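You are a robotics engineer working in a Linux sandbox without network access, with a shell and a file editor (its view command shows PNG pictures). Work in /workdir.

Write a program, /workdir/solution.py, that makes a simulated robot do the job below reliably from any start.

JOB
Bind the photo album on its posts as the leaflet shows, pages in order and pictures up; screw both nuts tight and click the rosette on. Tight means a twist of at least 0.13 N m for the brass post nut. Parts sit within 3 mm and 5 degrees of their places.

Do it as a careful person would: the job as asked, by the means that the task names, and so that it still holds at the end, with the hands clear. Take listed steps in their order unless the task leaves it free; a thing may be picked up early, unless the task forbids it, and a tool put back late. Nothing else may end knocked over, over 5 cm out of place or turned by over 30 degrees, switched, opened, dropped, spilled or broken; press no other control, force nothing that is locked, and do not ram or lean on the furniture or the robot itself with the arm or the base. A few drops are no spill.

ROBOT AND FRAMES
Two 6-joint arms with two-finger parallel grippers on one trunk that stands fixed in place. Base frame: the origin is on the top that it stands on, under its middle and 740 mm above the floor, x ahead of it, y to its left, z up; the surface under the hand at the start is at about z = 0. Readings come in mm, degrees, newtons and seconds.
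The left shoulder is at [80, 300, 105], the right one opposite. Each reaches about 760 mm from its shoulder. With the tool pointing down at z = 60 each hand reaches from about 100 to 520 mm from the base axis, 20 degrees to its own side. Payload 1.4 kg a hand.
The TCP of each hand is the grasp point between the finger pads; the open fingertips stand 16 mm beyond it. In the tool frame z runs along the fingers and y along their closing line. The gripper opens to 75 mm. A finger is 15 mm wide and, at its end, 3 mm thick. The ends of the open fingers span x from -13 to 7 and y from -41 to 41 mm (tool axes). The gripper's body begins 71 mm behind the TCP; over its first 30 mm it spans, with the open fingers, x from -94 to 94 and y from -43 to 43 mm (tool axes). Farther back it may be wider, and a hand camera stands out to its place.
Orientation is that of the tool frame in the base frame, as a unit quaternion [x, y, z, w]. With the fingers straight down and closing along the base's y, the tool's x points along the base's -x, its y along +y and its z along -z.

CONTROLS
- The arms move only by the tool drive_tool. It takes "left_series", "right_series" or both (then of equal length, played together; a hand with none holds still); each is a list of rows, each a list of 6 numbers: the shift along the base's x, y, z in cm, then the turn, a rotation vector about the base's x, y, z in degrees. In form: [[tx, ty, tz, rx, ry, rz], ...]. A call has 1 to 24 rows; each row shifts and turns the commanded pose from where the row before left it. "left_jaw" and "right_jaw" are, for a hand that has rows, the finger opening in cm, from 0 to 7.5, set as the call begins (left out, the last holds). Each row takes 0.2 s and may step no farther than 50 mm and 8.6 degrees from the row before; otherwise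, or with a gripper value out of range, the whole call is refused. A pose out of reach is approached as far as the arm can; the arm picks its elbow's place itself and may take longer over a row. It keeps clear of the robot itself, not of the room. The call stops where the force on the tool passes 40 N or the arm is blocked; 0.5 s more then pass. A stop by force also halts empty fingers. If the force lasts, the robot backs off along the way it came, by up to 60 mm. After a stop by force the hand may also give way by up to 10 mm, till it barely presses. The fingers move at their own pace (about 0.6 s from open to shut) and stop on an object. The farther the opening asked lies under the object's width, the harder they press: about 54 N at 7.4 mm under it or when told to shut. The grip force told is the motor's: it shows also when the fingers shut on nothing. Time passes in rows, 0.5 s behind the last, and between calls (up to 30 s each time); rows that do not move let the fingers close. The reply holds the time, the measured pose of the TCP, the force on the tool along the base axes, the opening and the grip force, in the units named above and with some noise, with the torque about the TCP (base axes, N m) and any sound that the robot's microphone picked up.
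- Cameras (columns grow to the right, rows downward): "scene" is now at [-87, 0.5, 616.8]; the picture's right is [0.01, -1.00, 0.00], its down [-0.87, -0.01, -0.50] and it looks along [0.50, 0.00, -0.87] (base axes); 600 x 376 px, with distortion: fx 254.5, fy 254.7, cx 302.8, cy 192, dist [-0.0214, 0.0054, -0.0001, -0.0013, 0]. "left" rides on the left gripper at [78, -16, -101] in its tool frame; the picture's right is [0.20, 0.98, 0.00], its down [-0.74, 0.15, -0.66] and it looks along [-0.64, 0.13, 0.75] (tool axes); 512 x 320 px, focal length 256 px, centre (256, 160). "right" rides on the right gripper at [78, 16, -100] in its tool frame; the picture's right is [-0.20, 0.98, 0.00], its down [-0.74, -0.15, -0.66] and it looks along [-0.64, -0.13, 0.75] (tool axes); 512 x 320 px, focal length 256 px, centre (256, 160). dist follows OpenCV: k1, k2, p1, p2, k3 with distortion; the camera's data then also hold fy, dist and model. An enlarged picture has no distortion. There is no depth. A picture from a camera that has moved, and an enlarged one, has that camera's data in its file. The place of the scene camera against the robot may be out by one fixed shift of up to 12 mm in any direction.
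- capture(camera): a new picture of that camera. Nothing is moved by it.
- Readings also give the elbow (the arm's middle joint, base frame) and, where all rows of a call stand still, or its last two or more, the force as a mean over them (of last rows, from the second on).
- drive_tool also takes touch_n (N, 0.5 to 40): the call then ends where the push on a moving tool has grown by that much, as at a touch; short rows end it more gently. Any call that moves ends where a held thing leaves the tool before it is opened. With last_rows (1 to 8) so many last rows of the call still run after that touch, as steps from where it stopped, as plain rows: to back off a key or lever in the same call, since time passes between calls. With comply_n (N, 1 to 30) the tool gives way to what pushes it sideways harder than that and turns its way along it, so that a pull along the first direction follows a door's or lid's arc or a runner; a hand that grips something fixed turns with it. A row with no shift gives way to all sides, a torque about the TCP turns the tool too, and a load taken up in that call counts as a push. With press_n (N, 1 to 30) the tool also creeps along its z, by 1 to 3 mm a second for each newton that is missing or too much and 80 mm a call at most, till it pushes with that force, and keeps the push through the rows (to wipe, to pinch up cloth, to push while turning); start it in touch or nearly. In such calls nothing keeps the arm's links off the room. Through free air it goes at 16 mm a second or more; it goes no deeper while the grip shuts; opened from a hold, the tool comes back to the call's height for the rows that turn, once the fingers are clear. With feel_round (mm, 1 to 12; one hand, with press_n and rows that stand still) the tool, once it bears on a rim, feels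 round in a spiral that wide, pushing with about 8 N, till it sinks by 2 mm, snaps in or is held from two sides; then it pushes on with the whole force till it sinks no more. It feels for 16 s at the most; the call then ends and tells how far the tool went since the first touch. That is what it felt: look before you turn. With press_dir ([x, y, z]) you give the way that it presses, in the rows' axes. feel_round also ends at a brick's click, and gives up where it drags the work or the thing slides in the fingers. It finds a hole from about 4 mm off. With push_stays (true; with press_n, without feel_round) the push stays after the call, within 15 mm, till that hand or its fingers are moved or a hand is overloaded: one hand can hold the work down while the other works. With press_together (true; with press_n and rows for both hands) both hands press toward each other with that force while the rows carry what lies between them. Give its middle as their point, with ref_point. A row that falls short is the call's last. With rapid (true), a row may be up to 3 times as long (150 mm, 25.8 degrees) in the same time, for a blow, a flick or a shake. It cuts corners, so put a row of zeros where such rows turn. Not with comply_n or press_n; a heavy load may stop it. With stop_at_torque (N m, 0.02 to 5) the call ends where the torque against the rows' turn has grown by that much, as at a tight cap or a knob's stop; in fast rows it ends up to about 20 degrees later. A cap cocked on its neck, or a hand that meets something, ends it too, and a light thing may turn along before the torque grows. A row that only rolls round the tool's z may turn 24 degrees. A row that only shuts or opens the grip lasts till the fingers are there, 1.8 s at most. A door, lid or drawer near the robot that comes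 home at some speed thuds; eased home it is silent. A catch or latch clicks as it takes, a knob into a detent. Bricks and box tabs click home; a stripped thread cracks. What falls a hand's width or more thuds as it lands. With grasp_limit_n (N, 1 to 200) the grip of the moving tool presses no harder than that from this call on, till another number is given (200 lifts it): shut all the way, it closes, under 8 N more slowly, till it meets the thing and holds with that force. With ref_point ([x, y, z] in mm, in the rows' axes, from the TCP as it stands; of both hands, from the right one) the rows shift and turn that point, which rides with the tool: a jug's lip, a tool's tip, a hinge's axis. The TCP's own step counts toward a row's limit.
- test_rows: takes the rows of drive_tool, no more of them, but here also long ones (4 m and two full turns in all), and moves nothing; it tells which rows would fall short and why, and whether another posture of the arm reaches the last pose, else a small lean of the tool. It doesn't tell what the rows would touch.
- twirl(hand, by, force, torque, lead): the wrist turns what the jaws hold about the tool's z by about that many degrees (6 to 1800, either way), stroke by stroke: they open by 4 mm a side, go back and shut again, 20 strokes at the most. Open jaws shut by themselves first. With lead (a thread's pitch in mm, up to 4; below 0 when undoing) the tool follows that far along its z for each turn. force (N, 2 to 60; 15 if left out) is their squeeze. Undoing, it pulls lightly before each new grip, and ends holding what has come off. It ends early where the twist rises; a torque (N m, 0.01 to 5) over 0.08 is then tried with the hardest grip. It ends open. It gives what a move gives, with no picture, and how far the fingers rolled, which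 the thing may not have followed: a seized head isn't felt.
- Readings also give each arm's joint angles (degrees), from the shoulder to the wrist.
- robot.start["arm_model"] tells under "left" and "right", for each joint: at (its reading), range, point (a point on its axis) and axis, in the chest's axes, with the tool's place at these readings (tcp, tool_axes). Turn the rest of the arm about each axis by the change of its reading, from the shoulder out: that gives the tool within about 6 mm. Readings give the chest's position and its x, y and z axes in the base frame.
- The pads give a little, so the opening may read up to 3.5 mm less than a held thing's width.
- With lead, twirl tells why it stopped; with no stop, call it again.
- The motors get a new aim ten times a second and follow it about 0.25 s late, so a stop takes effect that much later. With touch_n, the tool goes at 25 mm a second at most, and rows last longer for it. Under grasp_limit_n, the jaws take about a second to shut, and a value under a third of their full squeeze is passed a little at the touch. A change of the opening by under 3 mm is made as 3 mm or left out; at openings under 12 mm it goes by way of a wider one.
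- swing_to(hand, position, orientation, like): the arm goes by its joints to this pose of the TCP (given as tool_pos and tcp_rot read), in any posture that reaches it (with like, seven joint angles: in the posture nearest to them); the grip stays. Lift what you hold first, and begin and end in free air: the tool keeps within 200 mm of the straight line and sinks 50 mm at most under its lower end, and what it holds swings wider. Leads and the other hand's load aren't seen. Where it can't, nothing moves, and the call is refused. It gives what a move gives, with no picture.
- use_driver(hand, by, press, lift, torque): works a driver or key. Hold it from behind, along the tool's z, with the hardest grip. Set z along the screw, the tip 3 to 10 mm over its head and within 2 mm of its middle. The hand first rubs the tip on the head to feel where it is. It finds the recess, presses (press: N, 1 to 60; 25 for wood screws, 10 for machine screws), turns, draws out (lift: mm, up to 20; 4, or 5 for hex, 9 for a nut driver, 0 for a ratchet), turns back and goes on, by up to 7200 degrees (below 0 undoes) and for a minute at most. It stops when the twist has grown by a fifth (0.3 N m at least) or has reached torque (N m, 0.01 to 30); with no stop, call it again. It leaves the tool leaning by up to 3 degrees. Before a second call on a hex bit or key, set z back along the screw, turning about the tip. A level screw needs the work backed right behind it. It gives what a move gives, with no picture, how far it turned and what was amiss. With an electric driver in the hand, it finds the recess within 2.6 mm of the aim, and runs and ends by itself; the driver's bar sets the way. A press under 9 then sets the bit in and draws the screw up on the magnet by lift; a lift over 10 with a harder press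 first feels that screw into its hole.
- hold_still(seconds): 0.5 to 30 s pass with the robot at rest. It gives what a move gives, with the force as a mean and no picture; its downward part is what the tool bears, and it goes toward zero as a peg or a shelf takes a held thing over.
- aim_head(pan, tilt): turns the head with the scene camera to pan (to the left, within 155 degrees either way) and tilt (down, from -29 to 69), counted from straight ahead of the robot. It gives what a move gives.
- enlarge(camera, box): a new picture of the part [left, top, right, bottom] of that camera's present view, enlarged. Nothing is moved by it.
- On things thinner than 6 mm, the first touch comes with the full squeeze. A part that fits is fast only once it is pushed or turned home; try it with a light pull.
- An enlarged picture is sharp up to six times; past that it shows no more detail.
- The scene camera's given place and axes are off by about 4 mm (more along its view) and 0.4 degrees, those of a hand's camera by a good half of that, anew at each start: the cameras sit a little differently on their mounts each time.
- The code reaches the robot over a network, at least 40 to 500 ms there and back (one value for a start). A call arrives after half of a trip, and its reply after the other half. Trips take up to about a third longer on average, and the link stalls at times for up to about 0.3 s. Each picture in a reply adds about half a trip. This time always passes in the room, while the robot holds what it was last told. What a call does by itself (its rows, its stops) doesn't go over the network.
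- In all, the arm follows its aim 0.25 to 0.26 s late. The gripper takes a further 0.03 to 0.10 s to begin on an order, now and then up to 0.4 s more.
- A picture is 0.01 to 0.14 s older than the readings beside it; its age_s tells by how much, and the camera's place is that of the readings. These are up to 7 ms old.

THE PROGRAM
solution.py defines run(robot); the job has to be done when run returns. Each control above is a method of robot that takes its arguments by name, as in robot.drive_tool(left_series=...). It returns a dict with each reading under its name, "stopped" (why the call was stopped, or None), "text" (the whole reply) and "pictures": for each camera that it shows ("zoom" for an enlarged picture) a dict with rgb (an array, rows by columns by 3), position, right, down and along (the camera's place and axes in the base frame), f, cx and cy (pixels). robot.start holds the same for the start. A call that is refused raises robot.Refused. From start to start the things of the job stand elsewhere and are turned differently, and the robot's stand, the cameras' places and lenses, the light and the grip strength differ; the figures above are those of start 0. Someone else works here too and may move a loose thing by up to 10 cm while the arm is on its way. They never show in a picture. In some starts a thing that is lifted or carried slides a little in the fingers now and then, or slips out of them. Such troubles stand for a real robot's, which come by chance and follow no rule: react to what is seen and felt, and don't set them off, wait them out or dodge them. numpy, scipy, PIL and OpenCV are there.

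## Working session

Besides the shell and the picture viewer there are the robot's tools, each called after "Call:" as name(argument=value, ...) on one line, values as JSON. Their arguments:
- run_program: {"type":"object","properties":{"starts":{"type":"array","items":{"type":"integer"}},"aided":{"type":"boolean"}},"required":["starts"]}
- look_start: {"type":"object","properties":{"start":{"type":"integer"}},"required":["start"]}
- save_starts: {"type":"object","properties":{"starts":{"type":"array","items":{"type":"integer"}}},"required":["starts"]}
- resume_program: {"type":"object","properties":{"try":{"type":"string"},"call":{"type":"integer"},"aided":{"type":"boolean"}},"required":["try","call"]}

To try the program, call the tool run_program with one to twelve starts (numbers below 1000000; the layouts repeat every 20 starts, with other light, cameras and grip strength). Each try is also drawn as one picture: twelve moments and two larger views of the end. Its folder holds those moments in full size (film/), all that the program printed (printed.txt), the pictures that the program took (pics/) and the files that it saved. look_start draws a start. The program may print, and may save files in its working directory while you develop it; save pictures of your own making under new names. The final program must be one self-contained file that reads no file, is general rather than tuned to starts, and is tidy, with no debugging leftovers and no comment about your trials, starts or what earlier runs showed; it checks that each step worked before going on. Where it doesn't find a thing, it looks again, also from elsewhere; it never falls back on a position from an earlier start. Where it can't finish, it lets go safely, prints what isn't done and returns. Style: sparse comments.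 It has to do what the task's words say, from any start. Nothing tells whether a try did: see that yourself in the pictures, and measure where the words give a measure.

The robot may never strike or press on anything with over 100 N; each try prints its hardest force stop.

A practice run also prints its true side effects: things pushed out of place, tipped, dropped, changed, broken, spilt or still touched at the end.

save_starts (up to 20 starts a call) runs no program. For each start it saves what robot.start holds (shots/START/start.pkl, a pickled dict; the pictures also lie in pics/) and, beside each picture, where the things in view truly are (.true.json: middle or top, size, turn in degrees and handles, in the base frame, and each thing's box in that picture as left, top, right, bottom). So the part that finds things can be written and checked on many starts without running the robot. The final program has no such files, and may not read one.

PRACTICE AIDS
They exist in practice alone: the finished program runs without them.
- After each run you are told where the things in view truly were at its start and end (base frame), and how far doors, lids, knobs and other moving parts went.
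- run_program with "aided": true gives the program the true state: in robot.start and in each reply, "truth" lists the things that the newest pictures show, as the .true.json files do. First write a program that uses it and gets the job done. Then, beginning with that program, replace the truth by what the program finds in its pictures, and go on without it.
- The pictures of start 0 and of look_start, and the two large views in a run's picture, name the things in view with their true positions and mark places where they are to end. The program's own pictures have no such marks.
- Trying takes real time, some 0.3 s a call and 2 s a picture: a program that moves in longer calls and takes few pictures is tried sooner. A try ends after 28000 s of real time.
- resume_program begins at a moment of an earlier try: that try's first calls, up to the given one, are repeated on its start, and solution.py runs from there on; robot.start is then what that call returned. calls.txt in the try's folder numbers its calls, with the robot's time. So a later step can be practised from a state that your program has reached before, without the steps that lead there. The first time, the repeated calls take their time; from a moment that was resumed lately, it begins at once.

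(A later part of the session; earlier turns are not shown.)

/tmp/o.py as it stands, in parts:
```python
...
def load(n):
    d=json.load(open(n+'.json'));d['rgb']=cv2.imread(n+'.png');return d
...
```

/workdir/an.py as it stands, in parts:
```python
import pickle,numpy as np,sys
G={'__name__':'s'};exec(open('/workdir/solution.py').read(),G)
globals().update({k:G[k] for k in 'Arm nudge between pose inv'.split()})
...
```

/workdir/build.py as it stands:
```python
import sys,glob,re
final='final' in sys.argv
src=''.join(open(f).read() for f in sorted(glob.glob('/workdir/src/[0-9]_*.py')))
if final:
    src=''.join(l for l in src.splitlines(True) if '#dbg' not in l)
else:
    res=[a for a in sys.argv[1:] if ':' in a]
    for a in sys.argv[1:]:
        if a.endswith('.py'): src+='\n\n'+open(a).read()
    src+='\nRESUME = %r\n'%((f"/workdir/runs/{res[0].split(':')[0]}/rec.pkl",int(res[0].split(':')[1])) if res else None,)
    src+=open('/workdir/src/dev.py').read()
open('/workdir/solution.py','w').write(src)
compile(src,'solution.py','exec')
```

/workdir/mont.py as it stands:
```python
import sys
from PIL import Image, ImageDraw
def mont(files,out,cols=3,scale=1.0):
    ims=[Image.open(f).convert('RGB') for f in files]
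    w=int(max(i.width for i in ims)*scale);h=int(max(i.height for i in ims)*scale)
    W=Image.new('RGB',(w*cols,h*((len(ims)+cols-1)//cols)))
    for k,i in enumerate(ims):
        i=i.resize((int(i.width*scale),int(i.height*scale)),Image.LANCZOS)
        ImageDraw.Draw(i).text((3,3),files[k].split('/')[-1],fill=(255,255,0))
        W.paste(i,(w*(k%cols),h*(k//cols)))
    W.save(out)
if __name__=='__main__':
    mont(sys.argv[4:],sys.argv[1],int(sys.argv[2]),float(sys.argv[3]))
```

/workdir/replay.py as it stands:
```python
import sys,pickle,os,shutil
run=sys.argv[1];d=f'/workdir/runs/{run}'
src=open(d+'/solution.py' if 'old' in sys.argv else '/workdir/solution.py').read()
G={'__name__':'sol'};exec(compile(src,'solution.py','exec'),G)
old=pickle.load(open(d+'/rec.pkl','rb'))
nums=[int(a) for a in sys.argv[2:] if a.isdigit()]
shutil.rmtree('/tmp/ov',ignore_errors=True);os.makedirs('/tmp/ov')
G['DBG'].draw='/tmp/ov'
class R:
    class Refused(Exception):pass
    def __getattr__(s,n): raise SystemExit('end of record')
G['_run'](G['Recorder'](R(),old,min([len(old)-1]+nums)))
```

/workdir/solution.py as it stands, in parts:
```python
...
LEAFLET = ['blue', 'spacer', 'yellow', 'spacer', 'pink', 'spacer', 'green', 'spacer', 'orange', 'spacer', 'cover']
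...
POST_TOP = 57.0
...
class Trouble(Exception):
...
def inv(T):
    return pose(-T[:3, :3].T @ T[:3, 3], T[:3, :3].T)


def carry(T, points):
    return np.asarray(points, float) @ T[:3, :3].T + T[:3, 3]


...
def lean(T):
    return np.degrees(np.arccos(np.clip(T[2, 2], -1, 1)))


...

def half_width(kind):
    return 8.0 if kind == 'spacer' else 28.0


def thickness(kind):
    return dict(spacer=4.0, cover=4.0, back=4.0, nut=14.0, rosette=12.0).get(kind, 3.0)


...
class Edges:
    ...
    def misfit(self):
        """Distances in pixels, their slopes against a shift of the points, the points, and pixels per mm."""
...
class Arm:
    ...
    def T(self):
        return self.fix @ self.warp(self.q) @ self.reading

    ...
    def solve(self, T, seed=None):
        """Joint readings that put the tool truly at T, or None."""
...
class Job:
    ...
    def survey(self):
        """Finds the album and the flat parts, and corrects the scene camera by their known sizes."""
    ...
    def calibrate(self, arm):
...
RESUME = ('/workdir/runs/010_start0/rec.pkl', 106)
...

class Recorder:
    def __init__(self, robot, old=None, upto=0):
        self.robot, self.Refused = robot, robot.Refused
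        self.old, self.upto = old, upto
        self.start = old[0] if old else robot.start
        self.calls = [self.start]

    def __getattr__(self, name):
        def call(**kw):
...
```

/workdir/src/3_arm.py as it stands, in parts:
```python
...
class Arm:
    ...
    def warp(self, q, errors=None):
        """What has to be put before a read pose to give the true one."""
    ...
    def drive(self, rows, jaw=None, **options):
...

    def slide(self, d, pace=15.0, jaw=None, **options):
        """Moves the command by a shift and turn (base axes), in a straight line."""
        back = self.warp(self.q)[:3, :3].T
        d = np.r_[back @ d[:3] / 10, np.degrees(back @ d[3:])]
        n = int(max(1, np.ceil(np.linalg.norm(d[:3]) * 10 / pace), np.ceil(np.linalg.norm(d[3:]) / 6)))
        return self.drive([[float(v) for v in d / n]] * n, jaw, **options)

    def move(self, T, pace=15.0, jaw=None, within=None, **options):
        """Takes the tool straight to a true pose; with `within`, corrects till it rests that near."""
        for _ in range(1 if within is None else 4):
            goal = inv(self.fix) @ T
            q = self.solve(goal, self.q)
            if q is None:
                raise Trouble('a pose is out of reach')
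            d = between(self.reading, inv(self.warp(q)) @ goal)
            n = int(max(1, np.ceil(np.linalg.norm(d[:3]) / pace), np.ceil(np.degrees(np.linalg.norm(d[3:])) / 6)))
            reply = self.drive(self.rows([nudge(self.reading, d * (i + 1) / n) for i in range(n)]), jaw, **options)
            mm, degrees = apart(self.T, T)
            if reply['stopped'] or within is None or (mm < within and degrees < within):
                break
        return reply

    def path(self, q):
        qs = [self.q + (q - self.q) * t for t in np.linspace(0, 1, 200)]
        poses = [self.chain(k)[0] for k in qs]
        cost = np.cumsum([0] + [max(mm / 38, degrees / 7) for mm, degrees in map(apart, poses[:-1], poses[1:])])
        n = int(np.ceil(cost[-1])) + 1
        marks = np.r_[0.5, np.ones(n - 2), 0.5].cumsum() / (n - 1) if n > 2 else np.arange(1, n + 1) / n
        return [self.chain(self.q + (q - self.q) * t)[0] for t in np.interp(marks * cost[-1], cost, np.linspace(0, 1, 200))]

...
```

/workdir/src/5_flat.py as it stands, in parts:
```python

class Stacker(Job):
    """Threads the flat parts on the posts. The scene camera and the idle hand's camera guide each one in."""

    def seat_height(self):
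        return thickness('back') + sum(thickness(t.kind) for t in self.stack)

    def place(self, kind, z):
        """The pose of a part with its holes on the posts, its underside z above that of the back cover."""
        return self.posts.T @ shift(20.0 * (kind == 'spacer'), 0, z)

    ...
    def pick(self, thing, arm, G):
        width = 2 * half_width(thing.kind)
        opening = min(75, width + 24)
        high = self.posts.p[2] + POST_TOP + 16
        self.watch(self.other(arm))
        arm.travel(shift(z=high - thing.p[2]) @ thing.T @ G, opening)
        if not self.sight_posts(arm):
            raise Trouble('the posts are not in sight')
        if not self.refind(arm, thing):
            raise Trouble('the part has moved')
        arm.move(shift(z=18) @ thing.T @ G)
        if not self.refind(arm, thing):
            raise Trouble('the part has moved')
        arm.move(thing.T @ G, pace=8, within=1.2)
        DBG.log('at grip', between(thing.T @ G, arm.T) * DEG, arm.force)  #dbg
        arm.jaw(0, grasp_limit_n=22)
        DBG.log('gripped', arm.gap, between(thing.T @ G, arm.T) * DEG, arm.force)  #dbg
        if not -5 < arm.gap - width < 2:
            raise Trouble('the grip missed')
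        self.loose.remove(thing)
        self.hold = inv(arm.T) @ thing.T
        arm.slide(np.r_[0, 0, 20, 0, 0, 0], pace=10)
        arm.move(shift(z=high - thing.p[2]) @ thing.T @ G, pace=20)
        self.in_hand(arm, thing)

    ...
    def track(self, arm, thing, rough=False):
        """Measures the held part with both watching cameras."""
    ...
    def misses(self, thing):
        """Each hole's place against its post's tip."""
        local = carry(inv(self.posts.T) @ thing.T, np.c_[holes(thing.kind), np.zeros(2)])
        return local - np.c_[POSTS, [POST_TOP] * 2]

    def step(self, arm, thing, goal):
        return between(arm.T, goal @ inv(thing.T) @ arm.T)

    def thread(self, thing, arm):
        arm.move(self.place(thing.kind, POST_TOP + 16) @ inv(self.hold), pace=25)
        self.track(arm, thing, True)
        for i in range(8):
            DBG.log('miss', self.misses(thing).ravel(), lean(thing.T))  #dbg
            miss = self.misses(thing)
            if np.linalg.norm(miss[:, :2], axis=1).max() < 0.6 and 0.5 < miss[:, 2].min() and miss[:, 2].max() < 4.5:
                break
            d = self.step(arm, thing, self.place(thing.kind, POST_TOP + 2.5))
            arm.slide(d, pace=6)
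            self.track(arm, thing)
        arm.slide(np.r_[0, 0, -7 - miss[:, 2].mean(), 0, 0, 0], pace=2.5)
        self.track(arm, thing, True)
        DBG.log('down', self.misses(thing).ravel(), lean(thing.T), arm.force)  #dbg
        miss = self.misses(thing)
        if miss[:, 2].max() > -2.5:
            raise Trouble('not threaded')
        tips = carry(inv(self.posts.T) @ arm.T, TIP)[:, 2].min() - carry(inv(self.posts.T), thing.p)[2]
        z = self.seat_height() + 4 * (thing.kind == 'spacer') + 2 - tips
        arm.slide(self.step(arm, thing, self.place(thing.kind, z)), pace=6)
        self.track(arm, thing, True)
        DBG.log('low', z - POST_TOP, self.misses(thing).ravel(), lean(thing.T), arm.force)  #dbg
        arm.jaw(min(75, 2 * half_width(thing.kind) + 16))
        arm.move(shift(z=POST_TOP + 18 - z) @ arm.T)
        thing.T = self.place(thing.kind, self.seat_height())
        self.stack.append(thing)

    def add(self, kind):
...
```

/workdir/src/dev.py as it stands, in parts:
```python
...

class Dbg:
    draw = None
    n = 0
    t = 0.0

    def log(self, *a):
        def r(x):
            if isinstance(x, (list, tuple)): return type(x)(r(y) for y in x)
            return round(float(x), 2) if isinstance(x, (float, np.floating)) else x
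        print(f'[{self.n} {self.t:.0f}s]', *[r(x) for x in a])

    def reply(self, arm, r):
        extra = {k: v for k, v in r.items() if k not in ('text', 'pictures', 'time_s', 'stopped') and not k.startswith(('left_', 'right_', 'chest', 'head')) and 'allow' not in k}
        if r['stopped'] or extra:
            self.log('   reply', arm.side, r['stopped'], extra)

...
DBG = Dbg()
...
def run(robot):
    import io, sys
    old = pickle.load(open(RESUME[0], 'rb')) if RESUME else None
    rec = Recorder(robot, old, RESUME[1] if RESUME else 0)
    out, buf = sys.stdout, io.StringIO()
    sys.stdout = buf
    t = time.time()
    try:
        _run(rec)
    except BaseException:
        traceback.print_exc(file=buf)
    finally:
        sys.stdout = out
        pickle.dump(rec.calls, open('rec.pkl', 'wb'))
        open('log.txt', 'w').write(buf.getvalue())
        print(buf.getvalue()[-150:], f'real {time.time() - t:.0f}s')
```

```bash
cd /workdir && grep ' X ' runs/011_start0/log.txt | cut -c1-220
```

```text
[107 151s] X zero [0.3  0.5  0.1  0.09 0.07 0.1 ] [ 49.4  48.3  41.3  75.   75.3 -40.9] 
[108 152s] X zero [0.3  0.6  0.1  0.09 0.07 0.1 ] [ 49.4  48.3  41.3  75.   75.3 -40.9] 
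[109 153s] X zero [0.3  0.6  0.1  0.09 0.07 0.1 ] [ 49.4  48.3  41.3  75.   75.3 -40.9] 
[110 154s] X zero [0.3  0.6  0.1  0.09 0.07 0.1 ] [ 49.4  48.3  41.3  75.   75.3 -40.9] 
[111 156s] X hold [0.3  0.6  0.1  0.09 0.07 0.1 ] [ 49.4  48.3  41.3  75.   75.3 -40.9] 
[112 158s] X hold [0.3  0.6  0.   0.09 0.07 0.1 ] [ 49.4  48.3  41.3  75.   75.3 -40.9] 
[113 160s] X hold [0.3  0.6  0.   0.09 0.07 0.1 ] [ 49.4  48.3  41.3  75.   75.3 -40.9] 
[116 162s] X updown slow [ 1.   -0.7  -2.   -0.34  0.36 -0.18] [ 49.2  48.9  40.7  75.6  75.3 -40.8] [-1.27 -0.86 18.16]
[119 164s] X updown slow [ 0.2   0.6  -2.3  -0.34  0.52 -0.15] [ 49.4  49.1  40.4  75.6  75.3 -40.6] [-0.9  -0.38 17.34]
[122 167s] X updown slow [ 0.5   0.1  -2.6  -0.33  0.53 -0.23] [ 49.3  49.   40.7  75.5  75.3 -40.6] [-1.02 -0.45 17.46]
[125 170s] X updown slow [ 0.6  -0.3  -1.9  -0.34  0.39 -0.34] [ 49.3  49.1  40.2  75.8  75.3 -40.6] [-0.96 -0.52 17.91]
[128 173s] X updown slow [-0.2   0.1  -2.3  -0.18  0.36 -0.18] [ 49.4  48.5  41.4  75.1  75.3 -40.5] [-1.27 -0.87 16.71]
[129 175s] X updown fast [ 0.3   0.2  -2.2  -0.17  0.38 -0.26] [ 49.3  48.8  40.8  75.3  75.3 -40.6] 
[130 177s] X updown fast [ 1.3  -1.2  -2.1  -0.34  0.42 -0.5 ] [ 49.1  48.6  41.1  75.3  75.3 -40.6] 
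[131 178s] X updown fast [ 0.8  -0.4   0.5  -0.17  0.38 -0.26] [ 49.2  48.9  40.1  75.9  75.3 -40.6] 
[132 180s] X updown fast [ 0.6   0.4  -2.5  -0.34  0.39 -0.34] [ 49.3  49.1  40.4  75.5  75.3 -40.5] 
[133 181s] X updown fast [-0.4  -0.2  -1.9  -0.25  0.45 -0.24] [ 49.3  48.7  40.9  75.4  75.3 -40.5] 
[136 183s] X diag [ 0.5  -1.1  -2.3  -0.43  0.52 -0.64] [ 49.2  48.7  41.   75.3  75.4 -40.2] [-1.78 -0.51 16.78]
[139 186s] X diag [ 0.1   0.2  -2.3  -0.43  0.52 -0.64] [ 49.4  49.   40.5  75.6  75.5 -40.1] [-2.18  0.66 17.24]
[142 189s] X diag [-1.   -0.1  -1.5  -0.43  0.52 -0.64] [ 49.4  48.6  41.   75.4  75.5 -40. ] [-3.    0.27 17.54]
[145 192s] X diag [ 0.5  -0.5  -2.2  -0.51  0.44 -0.65] [ 49.3  49.   40.6  75.6  75.5 -40.2] [-1.58 -0.68 17.22]
[148 194s] X diag [ 0.    0.   -1.5  -0.42  0.36 -0.67] [ 49.4  48.9  40.6  75.6  75.5 -40.1] [-2.16  0.14 17.36]
[149 198s] X dither [ 1.4   0.9   0.1  -0.08  0.01 -0.49] [ 49.3  48.7  40.5  75.3  75.5 -40.3] 
[150 201s] X dither [ 1.9  -0.3  -0.5  -0.18  0.1  -0.56] [ 49.2  48.7  40.7  75.3  75.5 -40.4] 
[151 203s] X dither [ 2.5   0.8  -0.2  -0.02 -0.09 -0.43] [ 49.2  49.   40.1  75.4  75.5 -40.5] 
[152 206s] X dither [ 1.1  -0.2  -1.5  -0.16  0.09 -0.48] [ 49.3  48.6  41.   75.1  75.5 -40.4] 
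[153 208s] X dither [ 2.2   0.4   0.6  -0.08  0.01 -0.49] [ 49.2  48.9  40.   75.5  75.5 -40.4] 
[154 210s] X creep y [ 2.2   0.4   0.5  -0.08  0.01 -0.49] [ 49.2  48.9  40.1  75.5  75.5 -40.4] 
[155 210s] X creep y [ 2.2   0.4   0.4  -0.08  0.01 -0.49] [ 49.2  48.9  40.1  75.5  75.5 -40.4] 
[156 212s] X creep y [ 2.4   1.2  -0.6  -0.08  0.01 -0.49] [ 49.3  49.2  39.8  75.6  75.5 -40.4] 
[157 212s] X creep y [ 2.8   2.5  -0.6   0.16 -0.07 -0.51] [ 49.3  49.5  39.4  75.6  75.5 -40.4] 
[158 213s] X creep y [ 2.9   2.6  -0.5   0.16 -0.07 -0.51] [ 49.3  49.5  39.3  75.6  75.5 -40.4] 
[159 214s] X creep y [ 2.6   2.7  -0.5   0.08 -0.02 -0.33] [ 49.4  49.5  39.4  75.6  75.5 -40.4] 
[160 215s] X creep y [ 2.6   2.7  -0.5   0.08 -0.02 -0.33] [ 49.4  49.5  39.4  75.6  75.5 -40.4] 
[161 216s] X creep y [ 2.6   2.7  -0.6   0.08 -0.02 -0.33] [ 49.4  49.5  39.4  75.6  75.5 -40.4] 
[162 217s] X creep y [ 3.1   2.9   0.2   0.08 -0.15 -0.52] [ 49.3  49.9  38.4  76.1  75.5 -40.4] 
[163 218s] X creep y [ 2.    2.7  -1.   -0.18  0.07 -0.4 ] [ 49.4  49.8  38.8  76.1  75.5 -40.4] 
[164 219s] X creep z [ 0.8   3.   -1.6  -0.18  0.2  -0.21] [ 49.5  49.8  39.   76.1  75.5 -40.4] 
[165 220s] X creep z [ 0.7   3.2  -1.7  -0.18  0.2  -0.21] [ 49.5  49.8  38.9  76.1  75.5 -40.4] 
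[166 221s] X creep z [ 0.8   2.5  -2.7  -0.34  0.23 -0.37] [ 49.5  49.7  39.3  75.9  75.5 -40.4] 
[167 222s] X creep z [ 0.    2.9  -4.9  -0.5   0.35 -0.18] [ 49.6  49.5  40.1  75.4  75.5 -40.4] 
[168 223s] X creep z [ 0.2   3.3  -4.4  -0.34  0.36 -0.18] [ 49.6  49.5  40.   75.4  75.5 -40.4] 
[169 224s] X creep z [ 0.1   3.2  -4.   -0.34  0.36 -0.18] [ 49.6  49.5  40.   75.4  75.5 -40.3] 
[170 225s] X creep z [ 0.8   2.7  -5.   -0.26  0.31 -0.35] [ 49.5  49.5  40.3  75.2  75.5 -40.4] 
[171 226s] X creep z [ 1.3   2.4  -5.   -0.26  0.31 -0.35] [ 49.5  49.5  40.2  75.2  75.5 -40.4] 
[172 227s] X creep z [ 1.5   3.4  -4.2  -0.08  0.14 -0.3 ] [ 49.5  49.6  40.   75.1  75.5 -40.4] 
[173 228s] X creep z [ 1.9   2.9  -4.8  -0.26  0.15 -0.38] [ 49.4  49.6  40.1  75.1  75.5 -40.4] 
```

```bash
cd /workdir && python3 build.py && python3 replay.py 010_start0 >/dev/null 2>&1; python3 mont.py /tmp/m.png 2 0.8 /tmp/ov/0049.png /tmp/ov/0050.png /tmp/ov/0080.png /tmp/ov/0081.png /tmp/ov/0132.png /tmp/ov/0133.png
```

```text
(no output)
```

View /tmp/m.png

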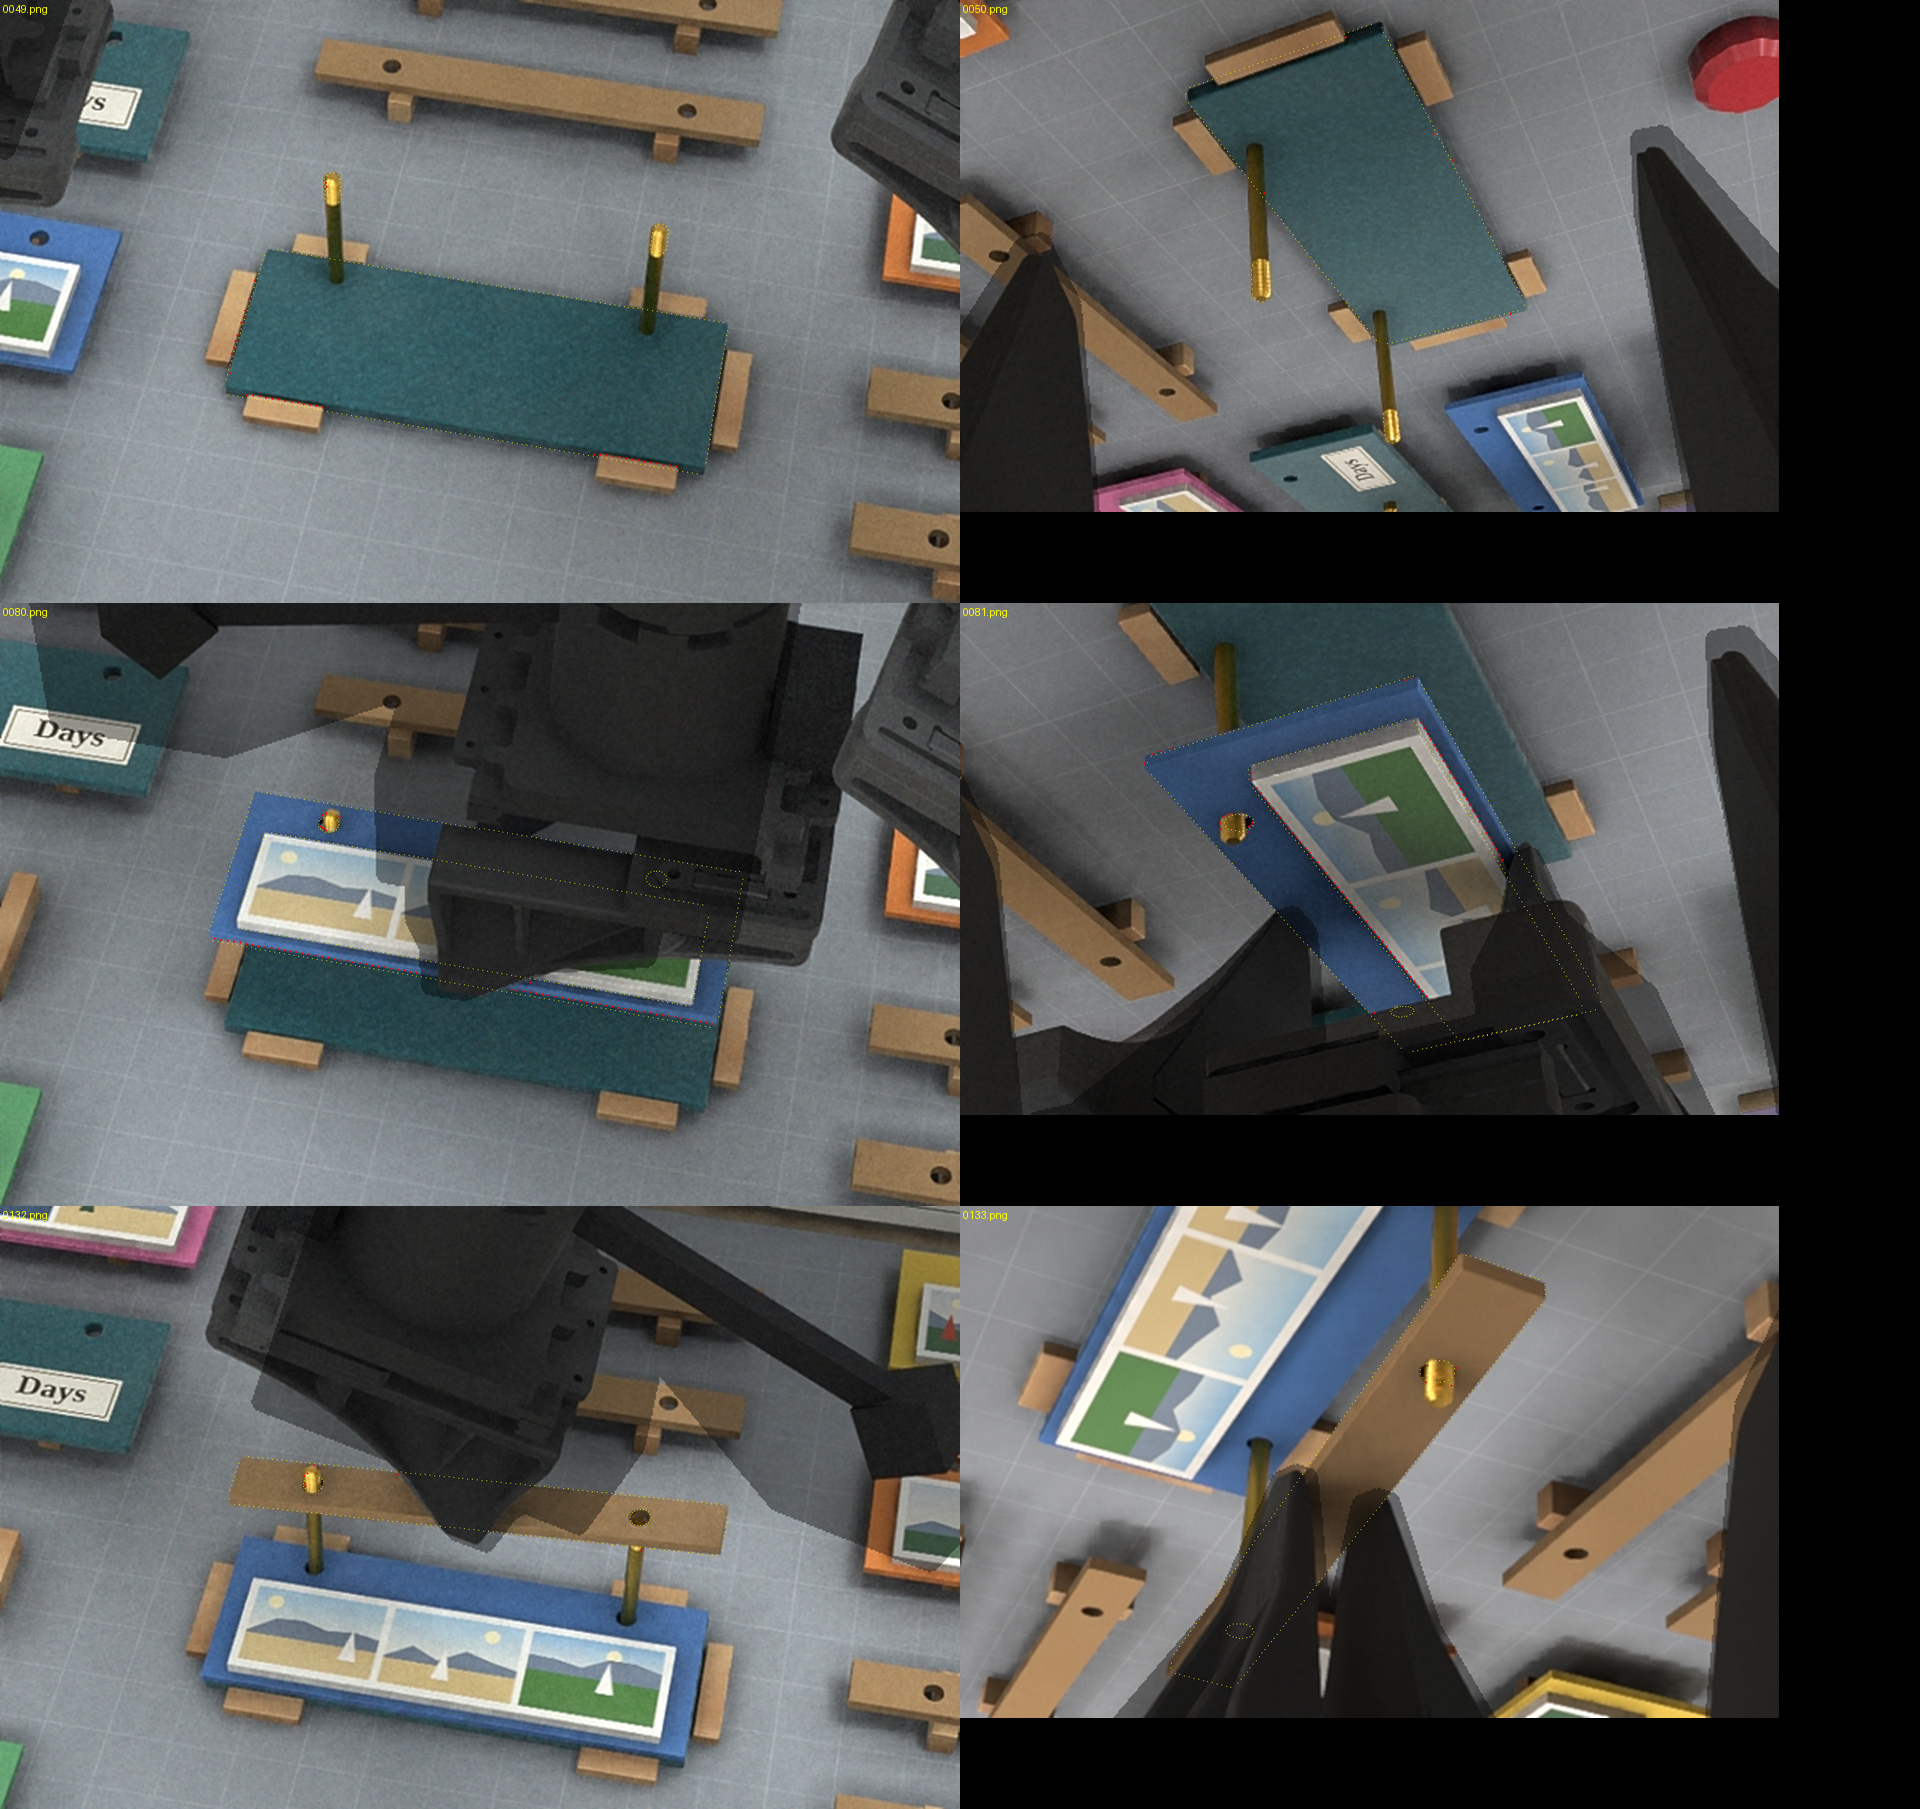

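```bash
cd /workdir && cat > shape_fit.py <<'E'
import sys,pickle,numpy as np,io,contextlib
rows={}
for run in sys.argv[1:]:
    G={'__name__':'sol'};exec(compile(open('/workdir/solution.py').read(),'solution.py','exec'),G)
    old=pickle.load(open(f'/workdir/runs/{run}/rec.pkl','rb'))
    def fit(f,views,things):
        for t in things:
            if t.kind in('back','posts','nut','rosette'):continue
            grp='page' if t.kind in G['PAGES'] else t.kind
            A,B,r_=[],[],[]
            for e in f.edges:
                if e.thing is not t or len(e.uv)<20: continue
                r,sl,X,sc=e.misfit();L=e.local;s=sl@t.T[:3,:3]
                w=G['half_width'](t.kind);th=G['thickness'](t.kind);eq=lambda a,b:np.abs(a-b)<1e-3
                H=G['holes'](t.kind);d=L[:,None,:2]-H;k=np.linalg.norm(d,axis=2).argmin(1);d=d[np.arange(len(L)),k];hole=np.linalg.norm(d,axis=1)<3.6
                body=eq(abs(L[:,0]),w)|eq(abs(L[:,1]),75);inl=~body&~hole
                xs,ys=(G['PHOTO'] if grp=='page' else G['LABELS'][0])
                sg=np.sign(L[:,1])
                J=dict(w=body*eq(abs(L[:,0]),w)*np.sign(L[:,0])*s[:,0], l=body*eq(abs(L[:,1]),75)*sg*s[:,1], bottom=body*eq(L[:,2],0)*s[:,2],
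                  hr=hole*(G['unit'](d)*s[:,:2]).sum(1),hx=hole*s[:,0],hy=hole*sg*s[:,1],
                  x0=inl*eq(L[:,0],xs[0])*s[:,0],x1=inl*eq(L[:,0],xs[1])*s[:,0],y1=inl*eq(abs(L[:,1]),ys[1])*sg*s[:,1],y0=inl*eq(abs(L[:,1]),ys[0])*sg*s[:,1]*(grp=='cover'),top=inl*(L[:,2]>th+.5)*s[:,2],px=np.where(body,1,-1)*1.0)
                wt=(np.abs(r)<np.maximum(1.5,1.2*sc))/np.sqrt(1+(r/1.5)**2)*(np.median(sc)>1.3)
                A.append(np.array(list(J.values())).T*wt[:,None]);B.append(np.c_[sl,np.cross(X-t.p,sl)/50]*wt[:,None]);r_.append(r*wt);names=list(J)
            if A:
                A,B,r=np.vstack(A),np.vstack(B),np.concatenate(r_)
                P=np.eye(len(r))-B@np.linalg.solve(B.T@B+np.eye(6)*1.0,B.T)
                rows.setdefault(grp,[names,[],[]]);rows[grp][1].append(P@A);rows[grp][2].append(P@r)
    G['DBG'].fit=fit;G['DBG'].draw='x'
    class R:
        class Refused(Exception):pass
        def __getattr__(s,n): raise SystemExit('end')
    try:
        with contextlib.redirect_stdout(io.StringIO()): G['_run'](G['Recorder'](R(),old,len(old)-1))
    except BaseException as e: print(repr(e)[:80])
for g,(names,A,r) in rows.items():
    A,r=np.vstack(A),np.concatenate(r);H=A.T@A+np.eye(A.shape[1])*.5
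    x=-np.linalg.solve(H,A.T@r);print(g,len(r),' '.join(f'{n}={v:.2f}({s:.2f})' for n,v,s in zip(names,x,np.sqrt(np.diag(np.linalg.inv(H))))),'rms',r.std().round(2),(r+A@x).std().round(2))
E
python3 shape_fit.py 010_start0
```

```text
Trouble('not threaded')
page 17068 w=0.64(0.04) l=0.42(0.04) bottom=0.06(0.04) hr=0.55(0.04) hx=-0.07(0.03) hy=0.02(0.03) x0=-1.50(0.04) x1=-0.59(0.05) y1=0.39(0.04) y0=-0.00(1.41) top=0.32(0.07) px=-1.06(0.07) rms 0.52 0.26
cover 2309 w=-0.38(0.27) l=-0.13(0.25) bottom=0.10(0.36) hr=0.03(0.18) hx=-0.14(0.14) hy=0.18(0.14) x0=-1.19(0.32) x1=-1.10(0.24) y1=0.43(0.22) y0=-0.04(0.20) top=-0.00(1.41) px=-0.07(0.27) rms 0.52 0.18
spacer 9048 w=-0.04(0.03) l=-0.15(0.04) bottom=0.06(0.05) hr=0.01(0.03) hx=-0.09(0.03) hy=-0.09(0.03) x0=-0.00(1.41) x1=-0.00(1.41) y1=-0.00(1.41) y0=-0.00(1.41) top=-0.00(1.41) px=-0.09(0.06) rms 0.29 0.27
```

```bash
cd /workdir && sed -i 's/px=np.where(body,1,-1)\*1.0/px=np.where(body,1,-1)*0.0/' shape_fit.py && sed -i 's/^PHOTO = .*/PHOTO = ((-25, 9), (-67, 67))/; s/^LABELS = .*/LABELS = [((-18, 0), (22, 66)), ((-18, 0), (-66, -22))]/' src/2_vision.py && python3 build.py && python3 shape_fit.py 008_start0 010_start0; python3 - <<'E'
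import pickle,cv2,numpy as np
rec=pickle.load(open('/workdir/runs/009_start0/rec.pkl','rb'))
im=cv2.imdecode(rec[50][2]['pictures']['zoom']['rgb'],1)[...,::-1]
a=cv2.resize(im[0:50,145:200],None,fx=10,fy=10,interpolation=cv2.INTER_CUBIC)
rec=pickle.load(open('/workdir/runs/010_start0/rec.pkl','rb'))
im=cv2.imdecode(rec[50][2]['pictures']['zoom']['rgb'],1)[...,::-1]
b=cv2.resize(im[145:195,160:215],None,fx=10,fy=10,interpolation=cv2.INTER_CUBIC)
im=cv2.imdecode(rec[133][2]['pictures']['zoom']['rgb'],1)[...,::-1]
c=cv2.resize(im[85:135,272:327],None,fx=10,fy=10,interpolation=cv2.INTER_CUBIC)
cv2.imwrite('/tmp/m.png',np.hstack([a,b,c]))
E
```

```text
SystemExit('end')
SystemExit('replay out of step at 60: capture vs drive_tool')
page 17462 w=0.12(0.06) l=-0.21(0.06) bottom=0.06(0.09) hr=-0.05(0.02) hx=-0.01(0.05) hy=0.08(0.04) x0=-0.22(0.07) x1=-0.12(0.05) y1=-0.18(0.06) y0=-0.00(1.41) top=0.08(0.07) px=-0.00(1.41) rms 0.2 0.18
cover 4009 w=-0.29(0.15) l=-0.07(0.18) bottom=0.19(0.29) hr=0.01(0.04) hx=-0.00(0.13) hy=0.29(0.11) x0=-0.38(0.23) x1=-0.22(0.14) y1=0.49(0.16) y0=0.05(0.08) top=-0.00(1.41) px=-0.00(1.41) rms 0.32 0.18
spacer 10336 w=-0.05(0.05) l=-0.06(0.06) bottom=0.16(0.14) hr=-0.04(0.02) hx=-0.05(0.06) hy=0.04(0.05) x0=-0.00(1.41) x1=-0.00(1.41) y1=-0.00(1.41) y0=-0.00(1.41) top=-0.00(1.41) px=-0.00(1.41) rms 0.2 0.18
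```

View /tmp/m.png

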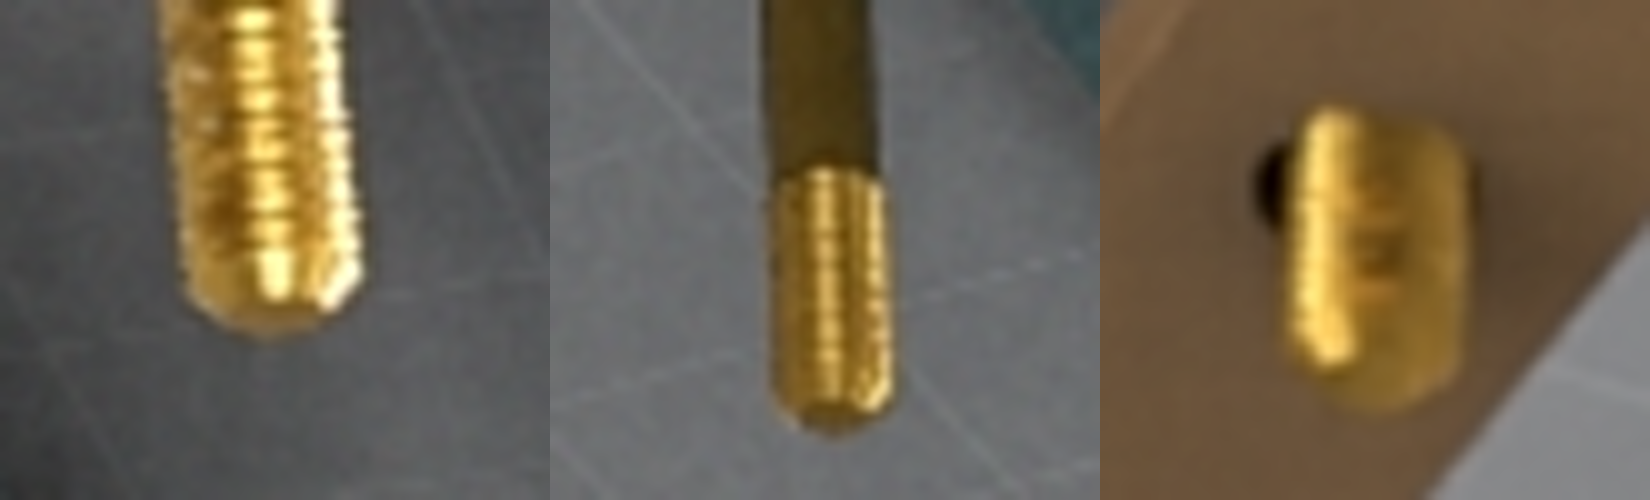

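```bash
cd /workdir && python3 - <<'E'
s=open('src/dev.py').read()
s=s.replace("    def reply(self, arm, r):",'''    def save(self, job):
        if self.draw is None:
            with open(f'state{self.n}.pkl', 'wb') as f: _P(f).dump(job)
        self.log('SAVED', self.n)

    def load(self, robot):
        if RESUME and os.path.exists(f'{RESUME[0]}/state{RESUME[1]}.pkl'):
            u = pickle.Unpickler(open(f'{RESUME[0]}/state{RESUME[1]}.pkl', 'rb'))
            u.persistent_load = lambda k: robot if k == 'robot' else globals()[k]
            self.n = RESUME[1]
            robot.calls += [None] * self.n
            return u.load()

    def reply(self, arm, r):''')
s=s.replace("class Dbg:",'''class _P(pickle.Pickler):
    def persistent_id(self, o):
        if isinstance(o, Recorder): return 'robot'
        if isinstance(o, type) and globals().get(o.__name__) is o: return o.__name__


class Dbg:''')
s=s.replace("old = pickle.load(open(RESUME[0], 'rb')) if RESUME else None","old = pickle.load(open(RESUME[0] + '/rec.pkl', 'rb')) if RESUME else None")
open('src/dev.py','w').write(s)
s=open('build.py').read().replace("/rec.pkl","");open('build.py','w').write(s)
open('replay.py','w').write('''"""replay.py RUNDIR [upto] [old] [from=STATE_RUNDIR:N]"""
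import sys,pickle,os,shutil
run=sys.argv[1];d=f'/workdir/runs/{run}'
src=open(d+'/solution.py' if 'old' in sys.argv else '/workdir/solution.py').read()
G={'__name__':'sol'};exec(compile(src,'solution.py','exec'),G)
old=pickle.load(open(d+'/rec.pkl','rb'))
nums=[int(a) for a in sys.argv[2:] if a.isdigit()]
fr=[a[5:] for a in sys.argv if a.startswith('from=')]
if fr:
    r,_,n=fr[0].rpartition(':');G['RESUME']=(f'/workdir/runs/{r or run}',int(n))
elif 'old' not in sys.argv: G['RESUME']=None
shutil.rmtree('/tmp/ov',ignore_errors=True);os.makedirs('/tmp/ov')
G['DBG'].draw='/tmp/ov'
class R:
    class Refused(Exception):pass
    def __getattr__(s,n): raise SystemExit('end of record')
G['_run'](G['Recorder'](R(),old,min([len(old)-1]+nums)))
''')
E
cat > src/9_run.py <<'E'


def run(robot):
    job = DBG.load(robot)  #dbg
    if job: return job.work()  #dbg
    Stacker(robot).work()
E
cat >> src/5_flat.py <<'E'

    def work(self):
        if self.back is None:
            self.survey()
            for arm in self.arms:
                self.calibrate(arm)
        while len(self.stack) < len(LEAFLET):
            DBG.save(self)  #dbg
            self.add(LEAFLET[len(self.stack)])
        DBG.save(self)  #dbg
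E
python3 - <<'E'
s=open('/workdir/src/5_flat.py').read()
a=s.index("    def thread(self");b=s.index("        tips = carry(inv(self.posts.T) @ arm.T")
s=s[:a]+'''    def wiggle(self, arm, d, radius, rows=12):
        """A move that circles and swivels a little on its way, which works holes past the tips' chamfers."""
        t = np.arange(1, rows + 1)
        size = radius * (t < rows)
        way = np.outer(t / rows, d)
        way[:, 0] += size * np.sin(t * np.pi / 2.5)
        way[:, 1] += size * np.cos(t * np.pi / 2.5)
        way[:, 5] += size * np.sin(t * np.pi / 1.7) / 80
        return arm.follow(way)

    def engage(self, arm, thing):
        """Lines the holes up just over the tips and works the part down on them."""
        for i in range(6):
            miss = self.misses(thing)
            DBG.log('miss', miss.ravel(), lean(thing.T))  #dbg
            if np.linalg.norm(miss[:, :2], axis=1).max() < 0.9 + 0.1 * i and -1 < miss[:, 2].min() and miss[:, 2].max() < 5:
                break
            arm.slide(self.step(arm, thing, self.place(thing.kind, POST_TOP + 2.5)) * (0.75 if i > 1 else 1), pace=6)
            self.track(arm, thing)
        for radius in RADII:
            self.wiggle(arm, self.step(arm, thing, self.place(thing.kind, POST_TOP - 5.5)), radius)
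            self.track(arm, thing, True)
            miss = self.misses(thing)
            DBG.log('down', radius, miss.ravel(), lean(thing.T), arm.force)  #dbg
            if miss[:, 2].max() < -4:
                return True
        return False

    def thread(self, thing, arm):
        arm.move(self.place(thing.kind, POST_TOP + 16) @ inv(self.hold), pace=25)
        self.track(arm, thing, True)
        if not self.engage(arm, thing):
            raise Trouble('not threaded')
'''+s[b:]
s=s.replace("class Stacker","RADII = (0.8, 1.4, 1.4)\n\n\nclass Stacker").replace("grasp_limit_n=22","grasp_limit_n=40")
open('/workdir/src/5_flat.py','w').write(s)
s=open('/workdir/src/3_arm.py').read()
a=s.index("    def slide(self");b=s.index("    def move(self")
s=s[:a]+'''    def follow(self, way, jaw=None, **options):
        """Moves the command through a series of shifts and turns (base axes), each counted from where it stands."""
        back = self.warp(self.q)[:3, :3].T
        steps = np.diff(way, axis=0, prepend=0)
        return self.drive(np.c_[steps[:, :3] @ back.T / 10, np.degrees(steps[:, 3:] @ back.T)].tolist(), jaw, **options)

    def slide(self, d, pace=15.0, jaw=None, **options):
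        n = int(max(1, np.ceil(np.linalg.norm(d[:3]) / pace), np.ceil(np.degrees(np.linalg.norm(d[3:])) / 6)))
        return self.follow(np.outer(np.arange(1, n + 1) / n, d), jaw, **options)

'''+s[b:]
open('/workdir/src/3_arm.py','w').write(s)
E
python3 build.py
```

```text
(no output)
```

Call:
run_program(starts=[0])

```text
start 0: the program ran to its end; ended at 188 s after 149 calls; force stops 0; side effects: album yellow page is still touched; picture: runs/012_start0/film.png
truly, at the start (base frame, mm): blue album page middle [341.0, 282.0, 23.0], turned -90.0 degrees; brown spacer strip middle [255.0, -108.0, 21.0], turned -90.0 degrees; yellow album page middle [515.0, -108.0, 23.0], turned -90.0 degrees; brown spacer strip middle [305.0, -108.0, 21.0], turned -90.0 degrees; pink album page middle [515.0, 282.0, 23.0], turned -90.0 degrees; brown spacer strip middle [355.0, -108.0, 21.0], turned -90.0 degrees; green album page middle [254.0, 282.0, 23.0], turned -90.0 degrees; brown spacer strip middle [455.0, 87.0, 21.0], turned -90.0 degrees; orange album page middle [428.0, -108.0, 23.0], turned -90.0 degrees; brown spacer strip middle [505.0, 87.0, 21.0], turned -90.0 degrees; teal front cover middle [428.0, 282.0, 24.0], turned -90.0 degrees; brass post nut middle [187.0, 244.0, 10.0], turned -90.0 degrees; brass post nut middle [143.0, 143.0, 7.0], turned 139.0 degrees; red rosette stud middle [239.0, 66.0, 15.0], turned -153.0 degrees; letter e block middle [418.0, -282.0, 21.0], turned -93.0 degrees; heart block middle [344.0, -282.0, 21.0], turned -89.0 degrees
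truly, at the end (base frame, mm): blue album page middle [350.0, 88.0, 17.0], turned -90.0 degrees; brown spacer strip middle [370.0, 87.0, 19.0], turned -90.0 degrees; yellow album page middle [352.0, 89.0, 65.0], turned -90.0 degrees; brown spacer strip middle [305.0, -108.0, 21.0], turned -90.0 degrees; pink album page middle [515.0, 282.0, 23.0], turned -90.0 degrees; brown spacer strip middle [355.0, -108.0, 21.0], turned -90.0 degrees; green album page middle [254.0, 282.0, 23.0], turned -90.0 degrees; brown spacer strip middle [455.0, 87.0, 21.0], turned -90.0 degrees; orange album page middle [428.0, -108.0, 23.0], turned -90.0 degrees; brown spacer strip middle [505.0, 87.0, 21.0], turned -90.0 degrees; teal front cover middle [428.0, 282.0, 24.0], turned -90.0 degrees; brass post nut middle [187.0, 244.0, 10.0], turned -90.0 degrees; brass post nut middle [143.0, 143.0, 7.0], turned 139.0 degrees; red rosette stud middle [239.0, 66.0, 15.0], turned -153.0 degrees; teal back cover middle [350.0, 88.0, 37.0], turned -90.0 degrees; grey project board middle [380.0, 87.0, 10.0], turned -90.0 degrees
(thing, arm)
    ~~~~~~~~~~~^^^^^^^^^^^^
  File "solution.py", line 988, in thread
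    raise Trouble('not threaded')
<run_path>.Trouble: not threaded
 real 186s
```

```bash
cd /workdir && grep -E 'grips|down|low|SAVED|Trouble|reply|gripped|posts \[.*top' runs/012_start0/log.txt | cut -c1-170
```

```text
[18 12s] confirm yellow [ 525.87 -106.73   15.99] 0.31 (360, 1.0) [1.0, 1.0]
[18 12s] yellow [ 526.11 -103.47   19.  ] 0.11
[45 72s] SAVED 45
[45 72s] grips blue [('left', (-90, 0, 0, 9.0))]
[51 81s] posts [359.43  91.07   8.84] 0.31 [(29, 1.0), (31, 1.0)] top [ 0.76  0.4   0.85 -0.08  0.27 -0.27] [(150, 0.79), (81, 0.54)]
[57 89s] gripped 55.2 [ 0.77  0.35 -0.41  0.19 -0.17  0.22] [-1.4 -0.2  0.1]
[72 103s] down 0.8 [ 1.01  0.05 -4.91  1.19  0.05 -5.35] 0.31 [0.4 1.  1. ]
[75 106s] low -46.05 [ -0.07   1.25 -46.11   0.29   1.25 -46.59] 0.47 [ 1.7 -1.9  4.8]
[77 110s] SAVED 77
[77 110s] grips spacer [('right', (90, -20, 0, 9.0))]
[83 116s] posts [359.93  91.97   8.61] 0.02 [(27, 0.93), (31, 0.97)] top [-0.13  0.51  6.33 -0.11  0.22  0.06] [(374, 0.95), (254, 0.8)]
[90 126s] gripped 15.1 [-0.03  0.68 -0.32  0.26  0.11  0.11] [-0.3 -0.3 -0.7]
[114 146s] down 0.8 [ 0.23 -0.99 -5.45 -0.4  -1.   -6.27] 0.54 [3.  3.9 1.3]
[117 148s] low -39.71 [ -0.49  -1.13 -40.22  -0.33  -1.14 -41.6 ] 0.85 [4.2 2.6 0.7]
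[119 153s] SAVED 119
[119 153s] grips yellow [('right', (90, -28, 0, 5.11))]
[122 156s] posts [359.32  91.17   8.29] -0.03 [(28, 0.97), (32, 1.0)] top [-0.12 -0.46  9.47 -0.11 -0.47  0.05] [(172, 0.87), (91, 0.59)]
[123 156s] refind yellow [ 0.54 -1.18  0.93 -0.03 -0.01  0.21] (138, 0.87)
[125 159s] refind yellow [-0.49  0.86 -0.54 -0.06  0.   -0.18] (235, 0.9)
[128 164s] gripped 55.0 [ 0.8   0.34  1.6   0.01 -0.38  0.19] [-0.3  0.4  0.6]
[143 178s] down 0.8 [ 1.39  0.62 -1.06  2.61  0.61 -0.31] 0.43 [2.9 2.6 4.6]
[146 183s] down 1.4 [ 2.38  1.74 -2.58  2.6   1.71 -0.36] 1.28 [-4.2 -4.6  4. ]
[149 187s] down 1.4 [ 2.37  1.8  -4.36  2.61  1.72 -0.37] 2.34 [-3.5 -5.9  8.5]
    raise Trouble('not threaded')
<run_path>.Trouble: not threaded
```

```bash
cd /workdir && sed -n '/SAVED 119/,/Traceback/p' runs/012_start0/log.txt | cut -c1-190; grep -E ' head ' runs/012_start0/log.txt; python3 replay.py 012_start0 from=119 >/dev/null 2>&1; python3 mont.py /tmp/m.png 2 0.7 /tmp/ov/0121.png /tmp/ov/0122.png /tmp/ov/0148.png /tmp/ov/0149.png
```

```text
[119 153s] SAVED 119
[119 153s] grips yellow [('right', (90, -28, 0, 5.11))]
[122 156s] posts [359.32  91.17   8.29] -0.03 [(28, 0.97), (32, 1.0)] top [-0.12 -0.46  9.47 -0.11 -0.47  0.05] [(172, 0.87), (91, 0.59)]
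[123 156s] locate right 0 (207, 0.45)
[123 156s] cam right miss [0.98 0.08 0.58 0.08 0.23 0.09] sd [0.65 0.5  0.71]
[123 156s] refind yellow [ 0.54 -1.18  0.93 -0.03 -0.01  0.21] (138, 0.87)
[125 159s] locate right 0 (212, 0.5)
[125 159s] cam right miss [ 0.4  -0.72 -1.    0.05  0.26 -0.1 ] sd [0.35 0.35 0.62]
[125 159s] refind yellow [-0.49  0.86 -0.54 -0.06  0.   -0.18] (235, 0.9)
[127 162s] at grip [-0.49  0.53 -0.61 -0.1  -0.13  0.17] [4.6 1.3 0.3]
[128 164s] gripped 55.0 [ 0.8   0.34  1.6   0.01 -0.38  0.19] [-0.3  0.4  0.6]
[131 167s] in hand [ 1.12  0.22  2.89  0.06 -0.21 -0.  ] (234, 0.89) 55.0
[134 170s]    track [-1.53  0.86  1.38  0.14 -0.88  0.06] [(193, 0.77), (271, 0.91)] sd [0.08 0.08 0.1  0.08 0.23 0.08]
[134 170s] miss [-0.89  0.98 16.02 -1.72  0.97 16.7 ] 0.84
[137 172s]    track [-1.08 -0.39 -0.81 -0.12  0.35  0.02] [(216, 0.85), (270, 0.92)] sd [0.08 0.08 0.09 0.07 0.19 0.08]
[137 172s] miss [-1.89  0.31  1.52 -2.21  0.31  0.82] 0.52
[140 174s]    track [-0.1  -0.11 -0.36 -0.15  0.08  0.24] [(217, 0.85), (277, 0.94)] sd [0.07 0.08 0.09 0.07 0.19 0.07]
[140 174s] miss [0.16 0.33 0.54 0.14 0.33 0.33] 0.16
[143 178s]    track [ 0.82 -0.18  0.69  0.13  0.01 -0.25] [(213, 0.87), (269, 0.93)] sd [0.08 0.08 0.1  0.08 0.19 0.08]
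[143 178s] down 0.8 [ 1.39  0.62 -1.06  2.61  0.61 -0.31] 0.43 [2.9 2.6 4.6]
[146 183s]    track [ 0.95 -0.36  1.07  0.59 -0.05 -0.16] [(208, 0.87), (265, 0.93)] sd [0.08 0.07 0.1  0.08 0.2  0.08]
[146 183s] down 1.4 [ 2.38  1.74 -2.58  2.6   1.71 -0.36] 1.28 [-4.2 -4.6  4. ]
[149 187s]    track [ 0.94 -0.57  0.6   1.73  0.23 -0.02] [(200, 0.89), (254, 0.9)] sd [0.08 0.07 0.1  0.08 0.2  0.08]
[149 187s] down 1.4 [ 2.37  1.8  -4.36  2.61  1.72 -0.37] 2.34 [-3.5 -5.9  8.5]
Traceback (most recent call last):
[18 12s] head [-0.01 -0.01  3.11  0.31 -0.03 -0.  ] cast [-0.04  0.02]
```

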